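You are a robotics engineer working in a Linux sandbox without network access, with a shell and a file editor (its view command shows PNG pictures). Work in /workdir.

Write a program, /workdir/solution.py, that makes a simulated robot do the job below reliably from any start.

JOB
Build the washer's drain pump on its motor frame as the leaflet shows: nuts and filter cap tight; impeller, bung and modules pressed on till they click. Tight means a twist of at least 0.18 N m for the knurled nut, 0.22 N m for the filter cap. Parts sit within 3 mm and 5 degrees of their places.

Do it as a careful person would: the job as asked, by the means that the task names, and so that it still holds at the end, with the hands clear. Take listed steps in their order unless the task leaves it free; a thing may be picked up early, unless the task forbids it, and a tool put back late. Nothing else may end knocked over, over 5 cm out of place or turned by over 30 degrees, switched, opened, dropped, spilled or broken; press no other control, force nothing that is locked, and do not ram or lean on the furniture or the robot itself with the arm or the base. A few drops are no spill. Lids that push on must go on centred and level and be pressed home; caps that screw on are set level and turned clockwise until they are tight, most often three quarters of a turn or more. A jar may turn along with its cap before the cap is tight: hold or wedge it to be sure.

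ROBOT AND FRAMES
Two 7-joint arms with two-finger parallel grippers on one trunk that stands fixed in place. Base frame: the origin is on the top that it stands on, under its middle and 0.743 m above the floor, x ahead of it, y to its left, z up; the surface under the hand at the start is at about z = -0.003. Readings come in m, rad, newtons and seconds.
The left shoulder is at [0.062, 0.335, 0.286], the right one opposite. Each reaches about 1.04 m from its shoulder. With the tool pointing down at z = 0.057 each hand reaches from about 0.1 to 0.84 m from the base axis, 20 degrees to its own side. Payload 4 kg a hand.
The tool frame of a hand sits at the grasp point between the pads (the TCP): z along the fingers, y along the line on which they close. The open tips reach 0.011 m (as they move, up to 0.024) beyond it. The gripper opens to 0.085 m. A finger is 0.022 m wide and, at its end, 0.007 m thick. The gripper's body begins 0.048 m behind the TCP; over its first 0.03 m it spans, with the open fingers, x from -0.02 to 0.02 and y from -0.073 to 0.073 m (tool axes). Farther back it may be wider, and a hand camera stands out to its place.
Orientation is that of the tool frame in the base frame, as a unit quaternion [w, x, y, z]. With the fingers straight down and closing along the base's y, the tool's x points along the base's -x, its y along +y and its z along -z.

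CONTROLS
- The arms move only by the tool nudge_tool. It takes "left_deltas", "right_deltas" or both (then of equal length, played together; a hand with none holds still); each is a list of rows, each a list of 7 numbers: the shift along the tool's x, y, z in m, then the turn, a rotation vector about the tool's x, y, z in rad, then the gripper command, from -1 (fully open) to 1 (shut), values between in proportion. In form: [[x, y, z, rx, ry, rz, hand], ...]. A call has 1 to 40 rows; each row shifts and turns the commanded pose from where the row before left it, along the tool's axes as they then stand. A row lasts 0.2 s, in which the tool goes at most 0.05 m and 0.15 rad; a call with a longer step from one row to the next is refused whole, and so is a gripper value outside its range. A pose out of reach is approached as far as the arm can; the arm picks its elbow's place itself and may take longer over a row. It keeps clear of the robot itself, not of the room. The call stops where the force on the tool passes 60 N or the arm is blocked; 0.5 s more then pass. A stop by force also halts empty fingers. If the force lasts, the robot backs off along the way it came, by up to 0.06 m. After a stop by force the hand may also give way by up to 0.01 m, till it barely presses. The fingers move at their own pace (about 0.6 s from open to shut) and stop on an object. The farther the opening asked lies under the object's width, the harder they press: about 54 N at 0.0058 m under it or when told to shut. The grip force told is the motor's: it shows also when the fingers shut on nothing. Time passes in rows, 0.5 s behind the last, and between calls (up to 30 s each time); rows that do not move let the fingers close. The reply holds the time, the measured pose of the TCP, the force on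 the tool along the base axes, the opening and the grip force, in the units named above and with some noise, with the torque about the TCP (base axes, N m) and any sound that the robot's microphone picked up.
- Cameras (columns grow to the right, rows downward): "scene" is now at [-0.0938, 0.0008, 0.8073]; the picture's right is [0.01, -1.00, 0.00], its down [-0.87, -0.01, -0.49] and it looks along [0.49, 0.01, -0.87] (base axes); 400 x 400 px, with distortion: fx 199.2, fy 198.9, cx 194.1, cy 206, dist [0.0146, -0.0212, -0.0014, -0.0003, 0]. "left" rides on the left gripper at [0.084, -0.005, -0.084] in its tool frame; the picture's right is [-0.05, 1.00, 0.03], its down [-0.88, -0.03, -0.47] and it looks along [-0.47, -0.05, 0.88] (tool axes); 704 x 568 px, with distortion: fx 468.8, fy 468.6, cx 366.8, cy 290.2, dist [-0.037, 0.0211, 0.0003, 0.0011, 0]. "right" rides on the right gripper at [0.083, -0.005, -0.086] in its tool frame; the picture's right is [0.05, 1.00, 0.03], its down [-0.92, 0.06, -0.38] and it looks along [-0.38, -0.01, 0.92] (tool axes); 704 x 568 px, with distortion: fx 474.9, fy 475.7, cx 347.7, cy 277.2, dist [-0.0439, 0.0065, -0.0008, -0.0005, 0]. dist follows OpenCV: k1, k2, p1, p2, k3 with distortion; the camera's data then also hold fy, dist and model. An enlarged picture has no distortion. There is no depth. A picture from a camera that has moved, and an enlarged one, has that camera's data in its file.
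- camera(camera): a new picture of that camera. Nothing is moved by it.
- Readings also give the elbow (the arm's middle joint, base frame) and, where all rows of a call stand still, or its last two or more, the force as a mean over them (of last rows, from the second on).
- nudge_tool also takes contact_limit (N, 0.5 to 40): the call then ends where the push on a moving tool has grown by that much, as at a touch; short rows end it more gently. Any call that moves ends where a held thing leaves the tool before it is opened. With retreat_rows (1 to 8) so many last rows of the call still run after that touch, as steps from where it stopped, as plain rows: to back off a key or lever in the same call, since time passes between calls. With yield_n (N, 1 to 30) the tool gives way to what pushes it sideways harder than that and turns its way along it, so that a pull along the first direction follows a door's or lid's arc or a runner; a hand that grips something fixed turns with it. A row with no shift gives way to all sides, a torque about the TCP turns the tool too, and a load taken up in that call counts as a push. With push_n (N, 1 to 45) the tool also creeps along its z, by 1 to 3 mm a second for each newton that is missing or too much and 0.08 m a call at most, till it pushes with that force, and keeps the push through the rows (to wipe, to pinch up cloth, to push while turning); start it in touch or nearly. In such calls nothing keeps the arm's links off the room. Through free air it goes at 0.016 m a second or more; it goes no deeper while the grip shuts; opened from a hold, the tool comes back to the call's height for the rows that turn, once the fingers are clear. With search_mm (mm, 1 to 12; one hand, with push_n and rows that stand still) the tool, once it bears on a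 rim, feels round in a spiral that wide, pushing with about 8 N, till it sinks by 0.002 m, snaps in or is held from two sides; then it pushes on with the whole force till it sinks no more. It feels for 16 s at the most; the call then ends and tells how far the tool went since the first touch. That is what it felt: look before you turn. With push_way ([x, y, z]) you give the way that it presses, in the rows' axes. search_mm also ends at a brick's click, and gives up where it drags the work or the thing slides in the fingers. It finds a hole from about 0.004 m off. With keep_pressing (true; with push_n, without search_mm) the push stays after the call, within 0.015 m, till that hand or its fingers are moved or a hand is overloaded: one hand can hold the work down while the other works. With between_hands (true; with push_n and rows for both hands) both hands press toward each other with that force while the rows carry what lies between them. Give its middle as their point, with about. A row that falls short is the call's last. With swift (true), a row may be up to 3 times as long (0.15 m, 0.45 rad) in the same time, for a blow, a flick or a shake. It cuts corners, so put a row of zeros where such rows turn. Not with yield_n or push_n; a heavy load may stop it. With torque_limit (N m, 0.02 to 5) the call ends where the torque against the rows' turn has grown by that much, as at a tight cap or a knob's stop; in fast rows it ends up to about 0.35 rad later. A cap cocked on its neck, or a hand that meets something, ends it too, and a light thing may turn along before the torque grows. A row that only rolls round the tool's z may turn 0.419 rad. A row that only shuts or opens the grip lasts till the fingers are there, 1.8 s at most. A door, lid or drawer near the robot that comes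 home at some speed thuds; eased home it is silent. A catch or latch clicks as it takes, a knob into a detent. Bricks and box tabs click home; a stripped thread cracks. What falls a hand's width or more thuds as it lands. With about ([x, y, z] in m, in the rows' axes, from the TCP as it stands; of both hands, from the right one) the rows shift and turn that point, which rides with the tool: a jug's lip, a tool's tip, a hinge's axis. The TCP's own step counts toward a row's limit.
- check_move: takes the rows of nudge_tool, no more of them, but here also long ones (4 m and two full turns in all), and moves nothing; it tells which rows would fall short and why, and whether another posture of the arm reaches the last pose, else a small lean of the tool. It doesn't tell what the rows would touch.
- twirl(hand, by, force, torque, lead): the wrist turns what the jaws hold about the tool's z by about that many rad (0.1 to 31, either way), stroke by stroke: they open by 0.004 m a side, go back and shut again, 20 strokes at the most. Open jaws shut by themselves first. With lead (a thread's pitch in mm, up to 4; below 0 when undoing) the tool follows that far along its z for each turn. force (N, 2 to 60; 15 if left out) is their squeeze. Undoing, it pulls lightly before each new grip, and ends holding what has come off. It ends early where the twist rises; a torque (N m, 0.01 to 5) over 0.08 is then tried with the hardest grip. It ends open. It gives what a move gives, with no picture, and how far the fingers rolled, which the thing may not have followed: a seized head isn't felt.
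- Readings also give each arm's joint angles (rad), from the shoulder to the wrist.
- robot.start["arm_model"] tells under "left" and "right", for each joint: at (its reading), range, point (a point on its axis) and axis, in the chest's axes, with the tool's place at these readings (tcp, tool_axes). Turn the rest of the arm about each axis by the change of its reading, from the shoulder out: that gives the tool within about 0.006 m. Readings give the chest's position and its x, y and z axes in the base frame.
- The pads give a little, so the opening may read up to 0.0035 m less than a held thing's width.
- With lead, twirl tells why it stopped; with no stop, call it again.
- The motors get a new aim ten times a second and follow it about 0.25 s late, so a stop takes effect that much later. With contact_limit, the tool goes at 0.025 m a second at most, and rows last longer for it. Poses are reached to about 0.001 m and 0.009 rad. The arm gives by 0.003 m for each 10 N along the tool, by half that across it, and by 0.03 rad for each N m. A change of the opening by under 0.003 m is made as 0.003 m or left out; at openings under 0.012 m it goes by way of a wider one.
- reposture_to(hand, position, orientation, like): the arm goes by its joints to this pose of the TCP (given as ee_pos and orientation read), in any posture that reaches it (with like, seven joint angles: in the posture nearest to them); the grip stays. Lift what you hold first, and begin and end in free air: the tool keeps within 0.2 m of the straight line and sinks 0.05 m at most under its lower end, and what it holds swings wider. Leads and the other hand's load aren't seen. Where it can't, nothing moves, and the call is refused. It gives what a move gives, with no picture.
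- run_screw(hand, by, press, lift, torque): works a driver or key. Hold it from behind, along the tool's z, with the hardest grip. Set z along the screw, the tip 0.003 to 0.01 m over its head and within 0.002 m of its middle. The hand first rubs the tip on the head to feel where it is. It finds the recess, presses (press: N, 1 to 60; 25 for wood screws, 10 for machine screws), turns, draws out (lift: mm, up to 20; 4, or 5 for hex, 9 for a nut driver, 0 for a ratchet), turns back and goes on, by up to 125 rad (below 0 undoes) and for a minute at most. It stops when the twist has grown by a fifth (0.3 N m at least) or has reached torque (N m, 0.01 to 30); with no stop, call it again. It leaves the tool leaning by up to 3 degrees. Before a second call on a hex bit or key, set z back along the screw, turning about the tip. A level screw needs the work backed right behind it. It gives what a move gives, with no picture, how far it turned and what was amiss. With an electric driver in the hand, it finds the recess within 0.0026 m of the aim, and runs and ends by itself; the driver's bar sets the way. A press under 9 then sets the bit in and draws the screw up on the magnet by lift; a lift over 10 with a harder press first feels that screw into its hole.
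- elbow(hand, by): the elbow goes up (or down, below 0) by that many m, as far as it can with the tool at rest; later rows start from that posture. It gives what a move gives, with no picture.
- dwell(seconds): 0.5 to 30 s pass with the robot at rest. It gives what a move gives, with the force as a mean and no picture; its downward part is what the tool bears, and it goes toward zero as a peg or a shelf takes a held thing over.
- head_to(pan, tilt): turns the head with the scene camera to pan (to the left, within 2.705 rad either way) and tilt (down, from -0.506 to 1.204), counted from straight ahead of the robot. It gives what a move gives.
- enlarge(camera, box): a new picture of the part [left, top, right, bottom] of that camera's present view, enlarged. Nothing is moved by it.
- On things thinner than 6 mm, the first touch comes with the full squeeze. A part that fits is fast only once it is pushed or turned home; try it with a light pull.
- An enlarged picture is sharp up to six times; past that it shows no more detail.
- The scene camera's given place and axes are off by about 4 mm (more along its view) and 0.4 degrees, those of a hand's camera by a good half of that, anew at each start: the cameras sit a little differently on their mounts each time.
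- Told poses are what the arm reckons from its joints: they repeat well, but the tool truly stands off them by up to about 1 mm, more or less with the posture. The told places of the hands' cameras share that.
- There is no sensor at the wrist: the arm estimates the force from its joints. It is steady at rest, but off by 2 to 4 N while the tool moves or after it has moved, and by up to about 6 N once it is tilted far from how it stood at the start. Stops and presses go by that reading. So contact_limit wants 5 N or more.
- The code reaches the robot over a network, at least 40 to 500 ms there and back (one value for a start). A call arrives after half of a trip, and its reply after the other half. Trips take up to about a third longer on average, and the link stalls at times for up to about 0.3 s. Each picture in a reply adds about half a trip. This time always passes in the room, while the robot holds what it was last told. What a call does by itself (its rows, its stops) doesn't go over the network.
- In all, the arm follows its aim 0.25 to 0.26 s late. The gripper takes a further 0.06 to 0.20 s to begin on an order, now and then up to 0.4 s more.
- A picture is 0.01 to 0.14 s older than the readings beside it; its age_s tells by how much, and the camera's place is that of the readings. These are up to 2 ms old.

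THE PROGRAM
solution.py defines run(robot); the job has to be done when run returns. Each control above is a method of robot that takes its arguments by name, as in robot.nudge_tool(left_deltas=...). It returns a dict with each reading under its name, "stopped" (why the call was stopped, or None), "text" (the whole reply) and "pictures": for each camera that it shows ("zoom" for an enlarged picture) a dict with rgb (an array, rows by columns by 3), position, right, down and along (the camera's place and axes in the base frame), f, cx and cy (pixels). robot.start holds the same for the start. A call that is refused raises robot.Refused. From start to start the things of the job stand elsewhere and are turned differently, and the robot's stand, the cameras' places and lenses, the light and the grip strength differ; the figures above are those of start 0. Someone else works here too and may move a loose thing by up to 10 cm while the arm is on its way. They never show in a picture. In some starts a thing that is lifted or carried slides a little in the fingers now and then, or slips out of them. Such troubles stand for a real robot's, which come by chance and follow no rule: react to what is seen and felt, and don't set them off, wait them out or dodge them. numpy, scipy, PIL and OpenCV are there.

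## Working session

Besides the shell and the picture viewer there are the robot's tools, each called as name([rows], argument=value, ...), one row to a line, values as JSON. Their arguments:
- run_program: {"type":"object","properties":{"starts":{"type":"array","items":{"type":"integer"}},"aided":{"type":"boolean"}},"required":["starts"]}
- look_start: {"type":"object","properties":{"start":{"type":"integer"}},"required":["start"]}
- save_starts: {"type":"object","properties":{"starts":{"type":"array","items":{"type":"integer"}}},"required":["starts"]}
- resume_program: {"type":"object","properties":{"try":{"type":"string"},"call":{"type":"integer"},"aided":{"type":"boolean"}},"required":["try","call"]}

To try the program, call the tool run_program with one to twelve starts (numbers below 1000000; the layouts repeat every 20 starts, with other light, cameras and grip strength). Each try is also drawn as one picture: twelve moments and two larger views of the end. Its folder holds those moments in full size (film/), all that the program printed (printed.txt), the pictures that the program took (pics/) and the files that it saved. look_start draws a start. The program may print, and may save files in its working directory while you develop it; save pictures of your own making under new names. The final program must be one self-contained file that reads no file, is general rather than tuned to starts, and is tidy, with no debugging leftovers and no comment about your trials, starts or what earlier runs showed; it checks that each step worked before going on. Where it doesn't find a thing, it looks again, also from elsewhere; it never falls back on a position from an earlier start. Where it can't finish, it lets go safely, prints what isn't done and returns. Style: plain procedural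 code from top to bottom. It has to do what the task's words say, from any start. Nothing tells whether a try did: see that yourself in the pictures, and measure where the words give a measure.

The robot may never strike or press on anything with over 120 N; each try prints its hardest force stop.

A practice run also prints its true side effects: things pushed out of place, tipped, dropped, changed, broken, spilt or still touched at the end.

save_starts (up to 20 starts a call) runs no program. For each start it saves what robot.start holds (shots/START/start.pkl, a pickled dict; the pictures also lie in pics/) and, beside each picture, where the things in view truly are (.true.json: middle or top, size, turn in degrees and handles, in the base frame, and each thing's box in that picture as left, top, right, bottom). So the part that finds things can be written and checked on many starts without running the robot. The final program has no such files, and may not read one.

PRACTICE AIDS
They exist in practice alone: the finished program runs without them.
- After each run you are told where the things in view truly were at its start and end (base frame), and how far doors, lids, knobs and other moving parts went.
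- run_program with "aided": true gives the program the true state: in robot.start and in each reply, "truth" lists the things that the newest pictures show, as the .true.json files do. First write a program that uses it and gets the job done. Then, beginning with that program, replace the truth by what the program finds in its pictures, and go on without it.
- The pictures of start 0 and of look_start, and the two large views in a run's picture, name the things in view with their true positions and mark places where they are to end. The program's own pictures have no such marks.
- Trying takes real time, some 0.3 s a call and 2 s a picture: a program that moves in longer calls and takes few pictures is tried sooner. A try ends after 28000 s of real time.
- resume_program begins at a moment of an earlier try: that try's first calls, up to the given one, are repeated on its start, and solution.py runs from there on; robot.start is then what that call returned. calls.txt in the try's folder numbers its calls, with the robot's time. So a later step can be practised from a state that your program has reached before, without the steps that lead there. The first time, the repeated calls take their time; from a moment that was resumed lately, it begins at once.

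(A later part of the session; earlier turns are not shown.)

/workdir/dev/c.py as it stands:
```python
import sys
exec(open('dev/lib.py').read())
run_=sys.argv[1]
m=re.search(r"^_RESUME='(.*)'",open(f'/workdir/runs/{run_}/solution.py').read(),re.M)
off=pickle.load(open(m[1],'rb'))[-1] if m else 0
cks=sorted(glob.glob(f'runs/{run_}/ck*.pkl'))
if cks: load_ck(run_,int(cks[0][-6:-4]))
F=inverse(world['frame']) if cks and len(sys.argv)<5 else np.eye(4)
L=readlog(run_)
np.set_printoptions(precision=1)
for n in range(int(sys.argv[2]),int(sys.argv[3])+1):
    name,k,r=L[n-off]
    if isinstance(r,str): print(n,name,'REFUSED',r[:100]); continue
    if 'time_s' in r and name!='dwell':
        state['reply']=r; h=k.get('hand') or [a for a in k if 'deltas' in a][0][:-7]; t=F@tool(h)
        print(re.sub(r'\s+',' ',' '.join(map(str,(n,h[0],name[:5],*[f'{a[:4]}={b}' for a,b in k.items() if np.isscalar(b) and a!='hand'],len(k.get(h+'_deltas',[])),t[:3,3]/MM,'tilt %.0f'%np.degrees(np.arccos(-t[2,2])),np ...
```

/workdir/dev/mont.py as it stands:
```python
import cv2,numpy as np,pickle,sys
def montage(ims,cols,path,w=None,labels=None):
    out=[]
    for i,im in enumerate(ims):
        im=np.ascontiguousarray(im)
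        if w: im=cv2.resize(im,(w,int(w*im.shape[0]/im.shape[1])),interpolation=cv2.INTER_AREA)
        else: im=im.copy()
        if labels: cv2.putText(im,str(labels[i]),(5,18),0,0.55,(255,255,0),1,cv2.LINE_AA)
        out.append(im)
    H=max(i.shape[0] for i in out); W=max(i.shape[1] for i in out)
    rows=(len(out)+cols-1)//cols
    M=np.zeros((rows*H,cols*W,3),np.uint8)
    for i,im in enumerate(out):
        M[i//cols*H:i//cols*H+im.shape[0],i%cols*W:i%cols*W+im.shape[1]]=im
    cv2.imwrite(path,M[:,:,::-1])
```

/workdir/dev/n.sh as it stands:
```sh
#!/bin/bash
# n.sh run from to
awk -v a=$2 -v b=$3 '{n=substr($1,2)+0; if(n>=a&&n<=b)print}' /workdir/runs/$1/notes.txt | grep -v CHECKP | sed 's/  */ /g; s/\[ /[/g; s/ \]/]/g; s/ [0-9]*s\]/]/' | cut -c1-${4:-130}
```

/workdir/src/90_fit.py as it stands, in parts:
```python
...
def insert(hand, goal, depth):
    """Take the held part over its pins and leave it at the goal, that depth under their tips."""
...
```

```bash
cd /workdir && python dev/c.py 044_start90 374 398; python - <<'E'
import sys; sys.path.insert(0,'dev')
import pickle,numpy as np
np.set_printoptions(precision=3,suppress=True,linewidth=200)
f=open('runs/044_start90/log.pkl','rb')
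for i in range(386):
    n,k,r=pickle.load(f)
    if i in (381,382,383):
        print(i,n,{a:(np.array(b) if 'deltas' in a else b) for a,b in k.items() if i==382}); print(r['text'])
E
python - <<'E'
import sys; sys.path.insert(0,'/workdir/dev')
from mont import montage
import cv2
montage([cv2.imread('/workdir/runs/044_start90/film/'+n) for n in ('03_378s.png','04_729s.png')],2,'/workdir/tmp/a.png',800,['378','729'])
E
```

```text
375 l nudge 2 [ 65.8 -0.7 175.7] tilt 0 [-2.1 0.4 1.2] w23.8 
377 l nudge 26 [-587.4 -176. 355.7] tilt 23 [ 0.8 -1.1 1.1] w85.0 
379 r nudge 36 [-258.9 -231.6 104.4] tilt 29 [ 1.3 -1.1 0. ] w0.0 
380 r nudge 2 [-258.4 -232. 95. ] tilt 29 [1.1 0.4 0.8] w0.0 
381 r nudge cont=6 19 [-257.9 -231.2 35.5] tilt 28 [ 0.5 -1.1 1.2] w0.0 stopped in row 17 (right hand): the force on the tool changed by as much as was asked; the
382 r nudge push=8 12 [-260.6 -227.6 35.7] tilt 29 [ 0.5 -1.4 2.2] w10.1 stopped in row 6 (right hand): the force on the tool passed its limit at 60 N (the reading
383 r nudge 8 [-259.9 -226.9 95.9] tilt 29 [ 0.6 0.1 -0.5] w0.0 
384 r nudge 2 [-259.9 -226.8 105.4] tilt 29 [ 1.1 -0.5 -0.9] w0.0 
386 r nudge 36 [ 583.5 -312. 353.7] tilt 23 [ 1.1 -0.1 -0.4] w84.6 
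388 l nudge 12 [-248.1 -193.6 253.1] tilt 3 [0.5 0.1 0.1] w85.0 
391 l nudge 14 [-273.5 -176.9 253.2] tilt 3 [ 1.1 -0.8 0.2] w85.0 
394 l nudge 14 [-290.3 -201.4 253.4] tilt 3 [ 1.3 -1.8 0.3] w85.0 
397 l nudge 26 [-256.9 -226.4 110.9] tilt 18 [-0.4 -0.5 -0.8] w85.0 
381 nudge_tool {}
time_s: 653.3
left_ee_pos: [0.2601, 0.5887, 0.352]
left_orientation: [-0.139, -0.693, 0.693, -0.138]
left_wrist_force: [0.7, -1.0, 1.1]
left_wrist_torque: [0.26, 0.15, 0.17]
left_grip_width: 0.085
left_grip_force: 0.1
left_joint angles: [-1.098, 0.283, -0.016, 1.456, -0.18, 1.752, 2.651]
left_elbow: [0.109, 0.4369, 0.6899]
right_ee_pos: [0.2431, 0.255, 0.0319]
right_orientation: [-0.123, 0.839, 0.485, 0.213]
right_wrist_force: [0.5, -1.1, 1.2]
right_wrist_torque: [0.15, 0.06, 0.3]
right_grip_width: 0.0
right_grip_force: 34.6
right_joint angles: [1.431, 0.82, 0.15, 1.784, 0.489, 0.075, -0.785]
right_elbow: [0.1091, -0.025, 0.5719]
right joints allow a turn about the tool's z of: [4.014, -4.712]
chest position: [-0.0001, 0.0, 0.2858]
chest axes: [[1.0, 0.0, 0.0], [0.0, 1.0, 0.0], [0.0, 0.0, 1.0]]
head pan, tilt: [-0.051, 1.038]
stopped in row 17 (right hand): the force on the tool changed by as much as was asked; the commanded pose now lies on the row's line, as far along as the tool got
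382 nudge_tool {'right_deltas': array([[0.   , 0.   , 0.   , 0.   , 0.   , 0.   , 1.   ],
       [0.   , 0.   , 0.   , 0.   , 0.   , 0.   , 1.   ],
       [0.   , 0.   , 0.   , 0.   , 0.   , 0.   , 1.   ],
       [0.003, 0.002, 0.001, 0.   , 0.   , 0.   , 1.   ],
       [0.003, 0.002, 0.001, 0.   , 0.   , 0.   , 1.   ],
       [0.003, 0.002, 0.001, 0.   , 0.   , 0.   , 1.   ],
       [0.003, 0.002, 0.001, 0.   , 0.   , 0.   , 1.   ],
       [0.003, 0.002, 0.001, 0.   , 0.   , 0.   , 1.   ],
       [0.003, 0.002, 0.001, 0.   , 0.   , 0.   , 1.   ],
       [0.003, 0.002, 0.001, 0.   , 0.   , 0.   , 1.   ],
       [0.003, 0.002, 0.001, 0.   , 0.   , 0.   , 1.   ],
       [0.003, 0.002, 0.001, 0.   , 0.   , 0.   , 1.   ]]), 'push_n': 8, 'push_way': [-0.47689377418360934, -0.00021607692338473927, 0.8789609100839899]}
time_s: 655.1
left_ee_pos: [0.2601, 0.5887, 0.352]
left_orientation: [-0.139, -0.693, 0.693, -0.138]
left_wrist_force: [0.7, -1.2, 1.3]
left_wrist_torque: [0.27, 0.15, 0.18]
left_grip_width: 0.085
left_grip_force: 0.0
left_joint angles: [-1.098, 0.283, -0.016, 1.456, -0.18, 1.752, 2.651]
left_elbow: [0.109, 0.4369, 0.6899]
right_ee_pos: [0.2463, 0.2581, 0.0321]
right_orientation: [-0.124, 0.838, 0.486, 0.214]
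right_wrist_force: [0.5, -1.4, 2.2]
right_wrist_torque: [0.26, 0.17, 0.28]
right_grip_width: 0.0101
right_grip_force: 0.1
right_joint angles: [1.419, 0.824, 0.141, 1.772, 0.489, 0.08, -0.778]
right_elbow: [0.1121, -0.0249, 0.571]
right joints allow a turn about the tool's z of: [4.014, -4.538]
chest position: [-0.0001, 0.0, 0.2858]
chest axes: [[1.0, 0.0, 0.0], [0.0, 1.0, 0.0], [0.0, 0.0, 1.0]]
head pan, tilt: [-0.051, 1.038]
stops so far: 1, the hardest at 60 N
stopped in row 6 (right hand): the force on the tool passed its limit at 60 N (the readings are from after the stop); the commanded pose is now the measured one
383 nudge_tool {}
time_s: 657.3
left_ee_pos: [0.2601, 0.5887, 0.352]
left_orientation: [-0.139, -0.693, 0.693, -0.138]
left_wrist_force: [0.7, -1.1, 1.3]
left_wrist_torque: [0.26, 0.14, 0.18]
left_grip_width: 0.085
left_grip_force: 0.0
left_joint angles: [-1.098, 0.283, -0.016, 1.456, -0.18, 1.752, 2.651]
left_elbow: [0.109, 0.4369, 0.6899]
right_ee_pos: [0.2471, 0.2575, 0.0923]
right_orientation: [-0.124, 0.839, 0.485, 0.214]
right_wrist_force: [0.6, 0.1, -0.5]
right_wrist_torque: [0.12, 0.03, 0.1]
right_grip_width: 0.0
right_grip_force: 35.3
right_joint angles: [1.349, 0.703, 0.037, 1.747, 0.478, 0.236, -0.717]
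right_elbow: [0.125, -0.0649, 0.6061]
right joints allow a turn about the tool's z of: [3.665, -4.363]
chest position: [-0.0001, 0.0, 0.2858]
chest axes: [[1.0, 0.0, 0.0], [0.0, 1.0, 0.0], [0.0, 0.0, 1.0]]
head pan, tilt: [-0.051, 1.038]
stops so far: 1, the hardest at 60 N
```

View /workdir/tmp/a.png

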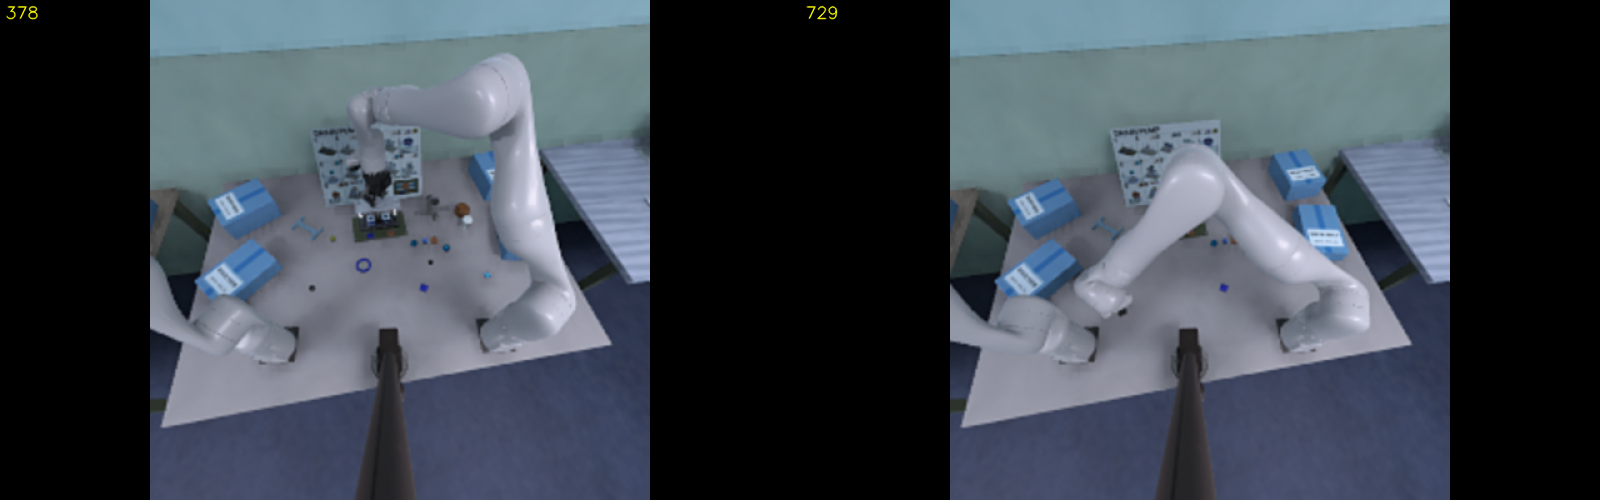

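```bash
cd /workdir; dev/n.sh 044_start90 395 470 200
```

```text
[395] seems buffer [243.67 255.65 0.8] 0.99 up 1.0
[404] pic examined buffer 3 [('0.99', 'up 1.00', '0')]
[404] == plan drag buffer right 0.62 [32.34 13.39 0.] [0.42 0.24 -0.88]
[410] drag from [0.43 0.11 0.18]
[411] push 8 {} [-2.4 -3.9 7.] [272.3 268.8 22.9] ['stops so far: 1, the hardest at 60 N']
[411] dragged [29.93 14.21 -8.62] [-2.4 -3.9 7.] [276.4 268.96 0.81] ['stops so far: 1, the hardest at 60 N']
[424] seems buffer [247.23 258.15 0.8] 0.99 up 1.0
[433] pic examined buffer 3 [('0.99', 'up 1.00', '0')]
[433] == plan buffer left 0.73 lean -40 halfway
[437] sight buffer left 0.97 [0. -0.08 0.01] [-0.01 0.03 -0.32]
[441] gripped 16.4 of 17.8, 6 N, 0.97 [0.39 -0.28 -0.3] [0.41 -0.6 -0.93]
[443] kept 0.99/0.96
[448] kept 0.99/0.96
[453] == plan buffer right 0.00 lean 0 
[456] untwist left [-1.83 0.89 -1.75 1.43 0.49 1.89 1.71]
[457] now [-1.09 0.29 -0.01 1.45 -0.18 1.76 2.65]
[461] sight buffer right 0.99 [1.49 1.65 0.01] [0. 0. -0.81]
[465] gripped 16.8 of 17.8, 8 N, 0.94 [0.54 0.04 0.26] [-0.34 0.32 0.01]
[467] kept 0.99/0.94
```

run_program(starts=[93,95,99,100,101,102,104,106,107,108,109,110])

```text
start 93: the program ran to its end; ended at 1714 s after 849 calls; force stops 0; side effects: none; picture: runs/045_start93/film.png
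truly, at the start (base frame, m): magnet rotor middle [0.583, 0.395, 0.023], turned 163.0 degrees; copper coil middle [0.389, -0.17, 0.006], turned -44.0 degrees; copper coil middle [0.343, 0.173, 0.006], turned 5.0 degrees; bearing plate middle [0.327, 0.507, 0.003], turned -71.0 degrees; shaft seal middle [0.575, -0.262, -0.002], turned 69.0 degrees; housing gasket middle [0.461, 0.351, -0.004]; pump housing middle [0.616, -0.153, 0.022], turned 164.0 degrees; rubber buffer middle [0.377, 0.35, -0.003], turned -51.0 degrees; lint filter middle [0.508, -0.017, 0.014], turned -48.0 degrees; knurled nut middle [0.312, -0.064, 0.0], turned -9.0 degrees; knurled nut middle [0.391, 0.123, 0.0], turned 124.0 degrees; filter cap middle [0.308, -0.193, 0.013], turned -176.0 degrees; drain bung middle [0.446, 0.542, 0.001], turned -168.0 degrees; cut-out module middle [0.193, -0.145, 0.0], turned -46.0 degrees; capacitor module middle [0.402, -0.113, 0.0], turned -77.0 degrees; ribbed rest middle [0.513, 0.494, -0.001], turned -90.0 degrees
truly, at the end (base frame, m): magnet rotor middle [0.486, 0.151, 0.046], turned 66.0 degrees; copper coil middle [0.488, 0.123, 0.029], turned 2.0 degrees; copper coil middle [0.486, 0.18, 0.029], turned -89.0 degrees; bearing plate middle [0.487, 0.151, 0.056], turned -88.0 degrees; housing gasket middle [0.486, 0.15, 0.057]; pump housing middle [0.486, 0.152, 0.091], turned -88.0 degrees; rubber buffer middle [0.489, 0.088, 0.072], turned -111.0 degrees; knurled nut middle [0.488, 0.088, 0.083], turned -11.0 degrees; knurled nut middle [0.485, 0.214, 0.083], turned -143.0 degrees; filter cap middle [0.486, 0.152, 0.129], turned -167.0 degrees; drain bung middle [0.443, 0.151, 0.09], turned 14.0 degrees; cut-out module middle [0.433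, 0.188, 0.024], turned 91.0 degrees; drain hose pack middle [0.316, 0.689, 0.022], turned -95.0 degrees; drive belt pack middle [0.372, -0.388, 0.022], turned -76.0 degrees; ribbed rest middle [0.513, 0.494, -0.001], turned -90.0 degrees

start 95: the program ran to its end; ended at 1712 s after 761 calls; force stops 0; side effects: none; picture: runs/045_start95/film.png
truly, at the start (base frame, m): magnet rotor middle [0.254, -0.36, 0.03], turned 141.0 degrees; copper coil middle [0.475, 0.053, 0.012], turned -38.0 degrees; copper coil middle [0.555, 0.149, 0.012], turned -3.0 degrees; bearing plate middle [0.329, -0.046, 0.014], turned 51.0 degrees; shaft seal middle [0.601, -0.387, 0.004], turned -89.0 degrees; housing gasket middle [0.192, 0.067, 0.002]; pump housing middle [0.486, -0.324, 0.029], turned -98.0 degrees; rubber buffer middle [0.273, -0.18, 0.003], turned -23.0 degrees; rubber buffer middle [0.356, -0.171, 0.003], turned 94.0 degrees; lint filter middle [0.547, -0.093, 0.021], turned -91.0 degrees; impeller middle [0.549, 0.282, 0.006], turned 18.0 degrees; knurled nut middle [0.384, -0.244, 0.006], turned 89.0 degrees; knurled nut middle [0.328, 0.192, 0.006], turned -176.0 degrees; filter cap middle [0.481, -0.473, 0.019], turned 23.0 degrees; drain bung middle [0.616, -0.473, 0.007], turned 16.0 degrees; cut-out module middle [0.534, -0.205, 0.006], turned -168.0 degrees
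truly, at the end (base frame, m): copper coil middle [0.461, -0.057, 0.036], turned 0.0 degrees; copper coil middle [0.462, -0.116, 0.036], turned -91.0 degrees; bearing plate middle [0.462, -0.087, 0.064], turned 90.0 degrees; housing gasket middle [0.461, -0.085, 0.065]; pump housing middle [0.462, -0.087, 0.1], turned -90.0 degrees; rubber buffer middle [0.462, -0.021, 0.08], turned -15.0 degrees; rubber buffer middle [0.463, -0.151, 0.08], turned 98.0 degrees; lint filter middle [0.463, -0.087, 0.12], turned 148.0 degrees; impeller middle [0.462, -0.086, 0.082], turned 0.0 degrees; knurled nut middle [0.461, -0.022, 0.091], turned 174.0 degrees; knurled nut middle [0.462, -0.151, 0.091], turned -132.0 degrees; filter cap middle [0.462, -0.087, 0.139], turned -97.0 degrees; drain bung middle [0.418, -0.087, 0.098], turned 127.0 degrees; cut-out module middle [0.407, -0.048, 0.031], turned 91.0 degrees; drive belt pack middle [0.299, -0.627, 0.027], turned -92.0 degrees; drain hose pack middle [0.34, 0.392, 0.027], turned -81.0 degrees

start 99: the program ran to its end; ended at 1530 s after 731 calls; force stops 0; side effects: none; picture: runs/045_start99/film.png
truly, at the start (base frame, m): magnet rotor middle [0.362, -0.061, 0.024], turned 70.0 degrees; copper coil middle [0.519, 0.18, 0.007], turned 139.0 degrees; copper coil middle [0.238, -0.325, 0.007], turned 94.0 degrees; bearing plate middle [0.334, 0.196, 0.003], turned 75.0 degrees; shaft seal middle [0.234, -0.175, -0.001], turned -38.0 degrees; housing gasket middle [0.301, 0.055, -0.003]; pump housing middle [0.5, -0.234, 0.023], turned 102.0 degrees; rubber buffer middle [0.515, -0.348, -0.002], turned -148.0 degrees; rubber buffer middle [0.25, -0.065, -0.002], turned -119.0 degrees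; lint filter middle [0.201, -0.052, 0.015], turned -62.0 degrees; impeller middle [0.343, 0.442, 0.0], turned -160.0 degrees; knurled nut middle [0.335, -0.124, 0.001], turned -48.0 degrees; knurled nut middle [0.566, -0.082, 0.001], turned -75.0 degrees; filter cap middle [0.452, 0.335, 0.013], turned -165.0 degrees; drain bung middle [0.43, 0.121, 0.002], turned -110.0 degrees; cut-out module middle [0.289, -0.08, 0.001], turned 92.0 degrees
truly, at the end (base frame, m): magnet rotor middle [0.479, 0.01, 0.046], turned 88.0 degrees; copper coil middle [0.481, 0.039, 0.029], turned 85.0 degrees; copper coil middle [0.477, -0.018, 0.029], turned -5.0 degrees; bearing plate middle [0.479, 0.01, 0.056], turned -95.0 degrees; shaft seal middle [0.479, 0.01, 0.06], turned 16.0 degrees; housing gasket middle [0.478, 0.008, 0.057]; pump housing middle [0.48, 0.01, 0.091], turned -95.0 degrees; rubber buffer middle [0.485, 0.072, 0.071], turned -139.0 degrees; impeller middle [0.479, 0.01, 0.074], turned -95.0 degrees; knurled nut middle [0.484, 0.072, 0.083], turned -41.0 degrees; knurled nut middle [0.474, -0.052, 0.083], turned 6.0 degrees; filter cap middle [0.48, 0.01, 0.128], turned 165.0 degrees; drain bung middle [0.438, 0.014, 0.089], turned -24.0 degrees; cut-out module middle [0.431, 0.052, 0.025], turned 85.0 degrees; drive belt pack middle [0.311, -0.5, 0.025], turned -99.0 degrees; drain hose pack middle [0.423, 0.525, 0.025], turned -129.0 degrees

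start 100: the program ran to its end; ended at 1656 s after 804 calls; force stops 0; side effects: none; picture: runs/045_start100/film.png
truly, at the start (base frame, m): magnet rotor middle [0.548, 0.143, 0.029], turned -99.0 degrees; copper coil middle [0.515, -0.181, 0.011], turned 139.0 degrees; copper coil middle [0.634, -0.453, 0.011], turned 159.0 degrees; bearing plate middle [0.255, 0.31, 0.008], turned -103.0 degrees; shaft seal middle [0.437, -0.479, 0.003], turned -131.0 degrees; housing gasket middle [0.351, 0.165, 0.001]; pump housing middle [0.342, -0.029, 0.028], turned -139.0 degrees; rubber buffer middle [0.442, 0.163, 0.002], turned 29.0 degrees; rubber buffer middle [0.296, -0.331, 0.002], turned -78.0 degrees; lint filter middle [0.35, -0.299, 0.019], turned 68.0 degrees; impeller middle [0.353, -0.165, 0.004], turned 74.0 degrees; knurled nut middle [0.204, 0.179, 0.005], turned -17.0 degrees; knurled nut middle [0.548, -0.154, 0.005], turned 23.0 degrees; filter cap middle [0.433, -0.202, 0.018], turned -67.0 degrees; drain bung middle [0.376, 0.076, 0.006], turned 44.0 degrees; cut-out module middle [0.434, -0.27, 0.005], turned -12.0 degrees
truly, at the end (base frame, m): magnet rotor middle [0.485, -0.043, 0.052], turned -139.0 degrees; copper coil middle [0.484, -0.013, 0.035], turned -179.0 degrees; copper coil middle [0.485, -0.072, 0.035], turned -179.0 degrees; bearing plate middle [0.485, -0.043, 0.063], turned -89.0 degrees; housing gasket middle [0.485, -0.044, 0.064]; pump housing middle [0.484, -0.042, 0.099], turned -88.0 degrees; rubber buffer middle [0.486, -0.108, 0.079], turned 1.0 degrees; impeller middle [0.485, -0.043, 0.081], turned 1.0 degrees; knurled nut middle [0.484, 0.022, 0.09], turned 155.0 degrees; knurled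 nut middle [0.485, -0.108, 0.09], turned -62.0 degrees; filter cap middle [0.484, -0.042, 0.138], turned 5.0 degrees; drain bung middle [0.44, -0.044, 0.097], turned -133.0 degrees; cut-out module middle [0.43, -0.005, 0.03], turned 91.0 degrees; capacitor module middle [0.431, -0.083, 0.03], turned 92.0 degrees; drive belt pack middle [0.372, -0.59, 0.026], turned -90.0 degrees; drain hose pack middle [0.357, 0.5, 0.026], turned -87.0 degrees

start 101: the program ran to its end; ended at 1808 s after 782 calls; force stops 0; side effects: none; picture: runs/045_start101/film.png
truly, at the start (base frame, m): magnet rotor middle [0.215, -0.096, 0.022], turned -88.0 degrees; copper coil middle [0.717, -0.303, 0.005], turned 85.0 degrees; copper coil middle [0.409, 0.209, 0.005], turned 84.0 degrees; bearing plate middle [0.426, 0.344, 0.014], turned -88.0 degrees; shaft seal middle [0.302, 0.122, -0.003], turned -171.0 degrees; housing gasket middle [0.267, 0.35, -0.005]; pump housing middle [0.553, -0.228, 0.021], turned -91.0 degrees; rubber buffer middle [0.339, -0.111, -0.004], turned -176.0 degrees; rubber buffer middle [0.386, 0.038, -0.004], turned -23.0 degrees; lint filter middle [0.458, -0.358, 0.013], turned 115.0 degrees; impeller middle [0.483, 0.159, -0.001], turned 136.0 degrees; knurled nut middle [0.473, -0.294, -0.001], turned -116.0 degrees; knurled nut middle [0.239, -0.174, -0.001], turned -133.0 degrees; filter cap middle [0.37, -0.032, 0.012], turned 61.0 degrees; drain bung middle [0.309, 0.193, 0.001], turned -63.0 degrees; cut-out module middle [0.243, 0.167, -0.001], turned -96.0 degrees
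truly, at the end (base frame, m): copper coil middle [0.504, 0.035, 0.028], turned -177.0 degrees; copper coil middle [0.506, -0.022, 0.028], turned 92.0 degrees; bearing plate middle [0.505, 0.007, 0.055], turned -88.0 degrees; shaft seal middle [0.504, 0.007, 0.057], turned -179.0 degrees; housing gasket middle [0.504, 0.005, 0.055]; pump housing middle [0.505, 0.007, 0.089], turned -88.0 degrees; rubber buffer middle [0.503, 0.069, 0.07], turned -149.0 degrees; rubber buffer middle [0.507, -0.056, 0.07], turned -22.0 degrees; impeller middle [0.504, 0.007, 0.072], turned -178.0 degrees; knurled nut middle [0.507, -0.055, 0.081], turned -103.0 degrees; knurled nut middle [0.502, 0.069, 0.081], turned -108.0 degrees; filter cap middle [0.505, 0.007, 0.126], turned 134.0 degrees; drain bung middle [0.463, 0.005, 0.087], turned 148.0 degrees; drain hose pack middle [0.34, 0.536, 0.022], turned -89.0 degrees; drive belt pack middle [0.385, -0.549, 0.022], turned -91.0 degrees

start 102: the program ran to its end; ended at 1656 s after 717 calls; force stops 0; side effects: none; picture: runs/045_start102/film.png
truly, at the start (base frame, m): magnet rotor middle [0.355, -0.176, 0.029], turned -24.0 degrees; copper coil middle [0.233, 0.324, 0.011], turned -47.0 degrees; copper coil middle [0.294, 0.254, 0.011], turned 158.0 degrees; bearing plate middle [0.418, 0.385, 0.015], turned 79.0 degrees; shaft seal middle [0.233, -0.025, 0.003], turned -83.0 degrees; pump housing middle [0.462, -0.152, 0.028], turned -91.0 degrees; rubber buffer middle [0.327, 0.109, 0.002], turned -53.0 degrees; rubber buffer middle [0.366, -0.308, 0.002], turned 133.0 degrees; lint filter middle [0.645, 0.282, 0.019], turned -77.0 degrees; impeller middle [0.224, 0.035, 0.004], turned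 -60.0 degrees; knurled nut middle [0.355, -0.089, 0.005], turned -11.0 degrees; knurled nut middle [0.166, 0.223, 0.005], turned 154.0 degrees; filter cap middle [0.503, -0.307, 0.018], turned -119.0 degrees; drain bung middle [0.338, 0.029, 0.006], turned 66.0 degrees; cut-out module middle [0.496, -0.249, 0.005], turned -175.0 degrees; capacitor module middle [0.181, -0.305, 0.005], turned 141.0 degrees
truly, at the end (base frame, m): copper coil middle [0.445, 0.038, 0.035], turned 1.0 degrees; copper coil middle [0.443, 0.097, 0.035], turned -179.0 degrees; bearing plate middle [0.444, 0.068, 0.063], turned 91.0 degrees; shaft seal middle [0.444, 0.067, 0.066], turned -89.0 degrees; housing gasket middle [0.443, 0.069, 0.063]; pump housing middle [0.444, 0.067, 0.098], turned -89.0 degrees; rubber buffer middle [0.443, 0.132, 0.078], turned -45.0 degrees; lint filter middle [0.445, 0.067, 0.118], turned 162.0 degrees; impeller middle [0.444, 0.067, 0.081], turned 2.0 degrees; knurled nut middle [0.446, 0.003, 0.09], turned 154.0 degrees; filter cap middle [0.444, 0.067, 0.137], turned 134.0 degrees; drain bung middle [0.4, 0.066, 0.096], turned -9.0 degrees; cut-out module middle [0.39, 0.105, 0.031], turned 90.0 degrees; capacitor module middle [0.391, 0.027, 0.03], turned 92.0 degrees; drain hose pack middle [0.25, 0.594, 0.029], turned -88.0 degrees; drive belt pack middle [0.318, -0.453, 0.029], turned -114.0 degrees

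start 104: the program ran to its end; ended at 2055 s after 759 calls; force stops 0; side effects: none; picture: runs/045_start104/film.png
truly, at the start (base frame, m): magnet rotor middle [0.278, 0.111, 0.029], turned -164.0 degrees; copper coil middle [0.368, 0.128, 0.012], turned 176.0 degrees; copper coil middle [0.318, -0.187, 0.012], turned 154.0 degrees; bearing plate middle [0.272, 0.349, 0.008], turned 67.0 degrees; shaft seal middle [0.494, 0.302, 0.004], turned -51.0 degrees; housing gasket middle [0.186, 0.326, 0.002]; pump housing middle [0.415, -0.089, 0.028], turned 164.0 degrees; rubber buffer middle [0.34, 0.277, 0.003], turned -111.0 degrees; rubber buffer middle [0.298, -0.325, 0.003], turned 126.0 degrees; lint filter middle [0.422, 0.227, 0.02], turned -55.0 degrees; impeller middle [0.422, 0.311, 0.005], turned 168.0 degrees; knurled nut middle [0.194, -0.004, 0.006], turned -25.0 degrees; knurled nut middle [0.156, -0.263, 0.006], turned 55.0 degrees; filter cap middle [0.459, -0.298, 0.018], turned 150.0 degrees; cut-out module middle [0.347, 0.071, 0.006], turned -180.0 degrees; capacitor module middle [0.315, 0.142, 0.006], turned -1.0 degrees
truly, at the end (base frame, m): copper coil middle [0.469, 0.061, 0.034], turned 174.0 degrees; copper coil middle [0.475, 0.117, 0.034], turned 84.0 degrees; bearing plate middle [0.472, 0.089, 0.061], turned 84.0 degrees; shaft seal middle [0.471, 0.089, 0.064], turned -55.0 degrees; housing gasket middle [0.471, 0.088, 0.062]; pump housing middle [0.472, 0.088, 0.096], turned -96.0 degrees; rubber buffer middle [0.465, 0.026, 0.076], turned -114.0 degrees; lint filter middle [0.472, 0.089, 0.115], turned -79.0 degrees; impeller middle [0.472, 0.089, 0.079], turned 175.0 degrees; filter cap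 middle [0.472, 0.088, 0.133], turned 37.0 degrees; drain bung middle [0.43, 0.093, 0.094], turned -148.0 degrees; cut-out module middle [0.424, 0.132, 0.03], turned 86.0 degrees; capacitor module middle [0.416, 0.057, 0.03], turned 84.0 degrees; drain hose pack middle [0.424, 0.605, 0.028], turned -38.0 degrees; drive belt pack middle [0.332, -0.438, 0.028], turned -84.0 degrees

start 106: the program ran to its end; ended at 1512 s after 737 calls; force stops 0; side effects: none; picture: runs/045_start106/film.png
truly, at the start (base frame, m): magnet rotor middle [0.419, 0.307, 0.028], turned -91.0 degrees; copper coil middle [0.56, -0.021, 0.011], turned 114.0 degrees; copper coil middle [0.268, 0.148, 0.011], turned -18.0 degrees; bearing plate middle [0.337, 0.395, 0.007], turned -25.0 degrees; shaft seal middle [0.514, -0.189, 0.003], turned -1.0 degrees; housing gasket middle [0.258, -0.009, 0.001]; pump housing middle [0.609, -0.369, 0.027], turned 86.0 degrees; rubber buffer middle [0.225, 0.235, 0.002], turned 72.0 degrees; rubber buffer middle [0.262, -0.129, 0.002], turned 82.0 degrees; lint filter middle [0.404, -0.256, 0.019], turned 97.0 degrees; impeller middle [0.394, -0.159, 0.004], turned 90.0 degrees; knurled nut middle [0.31, -0.11, 0.005], turned 35.0 degrees; knurled nut middle [0.338, -0.054, 0.005], turned 136.0 degrees; filter cap middle [0.262, -0.329, 0.017], turned -170.0 degrees; drain bung middle [0.243, 0.077, 0.006], turned 136.0 degrees; cut-out module middle [0.404, 0.139, 0.005], turned 132.0 degrees
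truly, at the end (base frame, m): magnet rotor middle [0.482, -0.008, 0.05], turned 177.0 degrees; copper coil middle [0.48, -0.036, 0.033], turned 86.0 degrees; copper coil middle [0.484, 0.02, 0.033], turned -4.0 degrees; bearing plate middle [0.482, -0.008, 0.06], turned 86.0 degrees; shaft seal middle [0.482, -0.008, 0.064], turned 27.0 degrees; housing gasket middle [0.48, -0.007, 0.061]; pump housing middle [0.482, -0.007, 0.094], turned -94.0 degrees; rubber buffer middle [0.487, 0.054, 0.075], turned 79.0 degrees; impeller middle [0.482, -0.008, 0.078], turned -4.0 degrees; knurled nut middle [0.486, 0.054, 0.086], turned 10.0 degrees; knurled nut middle [0.478, -0.07, 0.086], turned 64.0 degrees; filter cap middle [0.482, -0.007, 0.132], turned -94.0 degrees; drain bung middle [0.44, -0.004, 0.093], turned -107.0 degrees; cut-out module middle [0.433, 0.033, 0.029], turned 86.0 degrees; drive belt pack middle [0.314, -0.521, 0.027], turned -86.0 degrees; drain hose pack middle [0.4, 0.544, 0.027], turned -92.0 degrees

start 107: the program ran to its end; ended at 1657 s after 804 calls; force stops 0; side effects: none; picture: runs/045_start107/film.png
truly, at the start (base frame, m): magnet rotor middle [0.321, 0.195, 0.025], turned 8.0 degrees; copper coil middle [0.506, 0.121, 0.008], turned -60.0 degrees; copper coil middle [0.429, -0.369, 0.008], turned -100.0 degrees; bearing plate middle [0.362, 0.352, 0.005], turned 26.0 degrees; shaft seal middle [0.654, 0.31, 0.001], turned -82.0 degrees; housing gasket middle [0.149, 0.238, -0.001]; pump housing middle [0.485, -0.252, 0.024], turned -77.0 degrees; rubber buffer middle [0.391, -0.263, 0.0], turned 103.0 degrees; rubber buffer middle [0.663, -0.322, 0.0], turned -100.0 degrees; lint filter middle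 [0.197, 0.162, 0.016], turned 88.0 degrees; impeller middle [0.473, 0.148, 0.002], turned -12.0 degrees; knurled nut middle [0.298, -0.236, 0.002], turned 97.0 degrees; filter cap middle [0.549, -0.411, 0.015], turned -93.0 degrees; drain bung middle [0.327, -0.344, 0.004], turned -28.0 degrees; cut-out module middle [0.573, -0.082, 0.002], turned -58.0 degrees; capacitor module middle [0.556, 0.097, 0.002], turned -79.0 degrees
truly, at the end (base frame, m): magnet rotor middle [0.493, -0.015, 0.048], turned 66.0 degrees; copper coil middle [0.496, -0.043, 0.031], turned -84.0 degrees; copper coil middle [0.489, 0.013, 0.031], turned 7.0 degrees; bearing plate middle [0.493, -0.015, 0.057], turned 96.0 degrees; shaft seal middle [0.493, -0.015, 0.06], turned -158.0 degrees; housing gasket middle [0.494, -0.016, 0.058]; pump housing middle [0.493, -0.015, 0.091], turned -83.0 degrees; rubber buffer middle [0.501, -0.076, 0.072], turned 156.0 degrees; rubber buffer middle [0.486, 0.046, 0.072], turned -157.0 degrees; lint filter middle [0.493, -0.014, 0.11], turned 51.0 degrees; impeller middle [0.493, -0.015, 0.075], turned -83.0 degrees; knurled nut middle [0.486, 0.046, 0.083], turned 34.0 degrees; filter cap middle [0.494, -0.015, 0.128], turned 123.0 degrees; drain bung middle [0.452, -0.02, 0.09], turned 157.0 degrees; cut-out module middle [0.438, 0.016, 0.026], turned 97.0 degrees; capacitor module middle [0.447, -0.058, 0.027], turned 97.0 degrees

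start 108: the program ran to its end; ended at 1809 s after 752 calls; force stops 0; side effects: none; picture: runs/045_start108/film.png
truly, at the start (base frame, m): magnet rotor middle [0.446, 0.127, 0.024], turned 25.0 degrees; copper coil middle [0.429, -0.217, 0.007], turned -11.0 degrees; copper coil middle [0.304, -0.229, 0.007], turned -56.0 degrees; bearing plate middle [0.485, 0.287, 0.014], turned 29.0 degrees; shaft seal middle [0.411, -0.496, -0.001], turned -164.0 degrees; housing gasket middle [0.275, 0.013, -0.003]; pump housing middle [0.489, -0.388, 0.023], turned -162.0 degrees; lint filter middle [0.292, -0.353, 0.015], turned -56.0 degrees; knurled nut middle [0.3, -0.074, 0.0], turned 60.0 degrees; knurled nut middle [0.375, -0.154, 0.0], turned -62.0 degrees; filter cap middle [0.379, 0.014, 0.014], turned 30.0 degrees; cut-out module middle [0.368, -0.393, 0.0], turned 82.0 degrees; capacitor module middle [0.573, -0.151, 0.0], turned 174.0 degrees; leaflet middle [0.703, -0.089, 0.124], turned -84.0 degrees; drive belt pack middle [0.434, -0.612, 0.023], turned -71.0 degrees; ribbed rest middle [0.484, 0.25, -0.001], turned -70.0 degrees
truly, at the end (base frame, m): magnet rotor middle [0.492, -0.087, 0.047], turned -6.0 degrees; copper coil middle [0.489, -0.058, 0.03], turned 6.0 degrees; copper coil middle [0.496, -0.116, 0.03], turned -84.0 degrees; bearing plate middle [0.492, -0.087, 0.057], turned 96.0 degrees; housing gasket middle [0.491, -0.086, 0.058]; pump housing middle [0.492, -0.086, 0.093], turned -84.0 degrees; knurled nut middle [0.499, -0.15, 0.084], turned 75.0 degrees; knurled nut middle [0.486, -0.023, 0.084], turned -3.0 degrees; filter cap middle [0.492, -0.086, 0.131], turned -155.0 degrees; drain bung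 middle [0.449, -0.091, 0.091], turned -6.0 degrees; cut-out module middle [0.435, -0.053, 0.025], turned 96.0 degrees; capacitor module middle [0.444, -0.13, 0.026], turned 95.0 degrees; drive belt pack middle [0.434, -0.612, 0.023], turned -71.0 degrees; drain hose pack middle [0.332, 0.414, 0.023], turned -76.0 degrees; wall bracket pack middle [0.276, 0.851, 0.023], turned -85.0 degrees

start 109: the program ran to its end; ended at 1702 s after 735 calls; force stops 0; side effects: none; picture: runs/045_start109/film.png
truly, at the start (base frame, m): magnet rotor middle [0.243, 0.104, 0.02], turned 21.0 degrees; copper coil middle [0.356, -0.103, 0.004], turned -34.0 degrees; copper coil middle [0.246, -0.319, 0.004], turned -78.0 degrees; bearing plate middle [0.471, 0.427, 0.009], turned -18.0 degrees; shaft seal middle [0.321, -0.026, -0.004], turned -102.0 degrees; housing gasket middle [0.35, 0.287, -0.006]; pump housing middle [0.563, -0.27, 0.019], turned 152.0 degrees; rubber buffer middle [0.346, 0.086, -0.005], turned 2.0 degrees; rubber buffer middle [0.346, 0.043, -0.005], turned 17.0 degrees; lint filter middle [0.514, 0.259, 0.012], turned 171.0 degrees; impeller middle [0.386, 0.042, -0.003], turned -142.0 degrees; knurled nut middle [0.387, 0.192, -0.002], turned 66.0 degrees; knurled nut middle [0.429, 0.335, -0.002], turned 99.0 degrees; filter cap middle [0.273, 0.32, 0.01], turned 125.0 degrees; drain bung middle [0.257, -0.064, -0.001], turned 43.0 degrees; cut-out module middle [0.45, -0.053, -0.002], turned -102.0 degrees
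truly, at the end (base frame, m): copper coil middle [0.471, 0.03, 0.026], turned -5.0 degrees; copper coil middle [0.476, 0.085, 0.026], turned 85.0 degrees; bearing plate middle [0.474, 0.058, 0.053], turned -95.0 degrees; housing gasket middle [0.473, 0.059, 0.053]; pump housing middle [0.474, 0.058, 0.087], turned -95.0 degrees; lint filter middle [0.474, 0.057, 0.106], turned 134.0 degrees; knurled nut middle [0.468, -0.004, 0.079], turned -12.0 degrees; knurled nut middle [0.479, 0.119, 0.079], turned 2.0 degrees; filter cap middle [0.474, 0.058, 0.123], turned 54.0 degrees; drain bung middle [0.432, 0.061, 0.085], turned 155.0 degrees; capacitor module middle [0.419, 0.025, 0.022], turned 85.0 degrees; drain hose pack middle [0.373, 0.599, 0.022], turned -84.0 degrees; drive belt pack middle [0.269, -0.452, 0.022], turned -103.0 degrees

start 110: the program ran to its end; ended at 1947 s after 850 calls; force stops 0; side effects: none; picture: runs/045_start110/film.png
truly, at the start (base frame, m): magnet rotor middle [0.387, 0.141, 0.028], turned -27.0 degrees; copper coil middle [0.553, 0.187, 0.011], turned -104.0 degrees; copper coil middle [0.348, 0.017, 0.011], turned 52.0 degrees; bearing plate middle [0.228, 0.22, 0.012], turned 129.0 degrees; shaft seal middle [0.442, 0.201, 0.002], turned 28.0 degrees; housing gasket middle [0.324, 0.083, 0.0]; pump housing middle [0.565, -0.196, 0.027], turned -79.0 degrees; rubber buffer middle [0.325, -0.161, 0.001], turned 106.0 degrees; lint filter middle [0.484, -0.318, 0.019], turned -92.0 degrees; impeller middle [0.263, -0.353, 0.004], turned 67.0 degrees; knurled nut middle [0.405, -0.107, 0.004], turned 169.0 degrees; knurled nut middle [0.379, -0.226, 0.004], turned 114.0 degrees; filter cap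 middle [0.553, -0.316, 0.017], turned -110.0 degrees; drain bung middle [0.414, -0.15, 0.006], turned 58.0 degrees; cut-out module middle [0.225, -0.125, 0.004], turned -29.0 degrees; capacitor module middle [0.417, -0.187, 0.004], turned 84.0 degrees
truly, at the end (base frame, m): copper coil middle [0.505, -0.005, 0.034], turned 96.0 degrees; copper coil middle [0.499, 0.053, 0.034], turned 7.0 degrees; bearing plate middle [0.502, 0.025, 0.062], turned 97.0 degrees; shaft seal middle [0.501, 0.024, 0.065], turned 18.0 degrees; housing gasket middle [0.502, 0.026, 0.063]; pump housing middle [0.502, 0.024, 0.098], turned -84.0 degrees; knurled nut middle [0.509, -0.04, 0.09], turned 175.0 degrees; filter cap middle [0.502, 0.024, 0.137], turned -77.0 degrees; drain bung middle [0.458, 0.019, 0.096], turned -10.0 degrees; capacitor module middle [0.453, -0.021, 0.029], turned 97.0 degrees; drain hose pack middle [0.293, 0.493, 0.028], turned -132.0 degrees; drive belt pack middle [0.426, -0.503, 0.028], turned -95.0 degrees; door seal pack middle [0.572, 0.537, 0.043], turned -143.0 degrees
```

```bash
cd /workdir; cat dev/ov.sh; dev/ov.sh 045 44; cat runs/045_*/printed.txt
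```

```text
#!/bin/bash
# overview of troubles in a batch
for d in /workdir/runs/$1_*; do echo "## $(basename $d) $(tail -1 $d/notes.txt | cut -c1-14) $(cat $d/printed.txt | tail -1 | cut -c1-90)"; grep -E '!!!!|@@@@|REFUSED|check_move|blocked at|leant|askew' $d/notes.txt | grep -v -E "on purpose|left the tool" | awk '/slipped out/ && p~/@@@@/ {p=$0; next} {k=$0; sub(/^[^]]*]/,"",k); if(k!=q)print; q=k; p=$0}' | sed 's/  */ /g; s/\[ /[/g; s/ \]/]/g; s/ [0-9]*s\]/]/; s/!!!! TROUBLE\( the\)*/!/; s/ out of the fingers//; s/@@@@ DROP \([a-z-]*\).*/@\1/; s/askew \(0...\).*/askew \1/' | cut -c1-${2:-80} | tr '\n' ' '; echo; done
## 045_start100 [801 1648s] pi 
[252] ! seal is not where it was [304] ! seal slipped [522] ! nut slipped 
## 045_start101 [779 1800s] pi 
[104] ! rotor slipped [548] ! cap is not where it was 
## 045_start102 [714 1649s] pi 
[422] ! nut is not between the fingers 
## 045_start104 [756 2048s] pi 
[584] ! capacitor is not where it was 
## 045_start106 [734 1505s] pi 
[283] ! impeller is not between the fingers 
## 045_start107 [801 1651s] pi 

## 045_start108 [749 1800s] pi 

## 045_start109 [732 1693s] pi 

## 045_start110 [847 1939s] pi 
[103] ! rotor slipped 
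## 045_start93 [846 1708s] pi 
[215] ! gasket has swung round in the finger [308] ! seal has swung round in the fingers 
## 045_start95 [758 1705s] pi 
[130] ! coil is not between the fingers [222] ! plate slipped 
## 045_start99 [728 1524s] pi 
```

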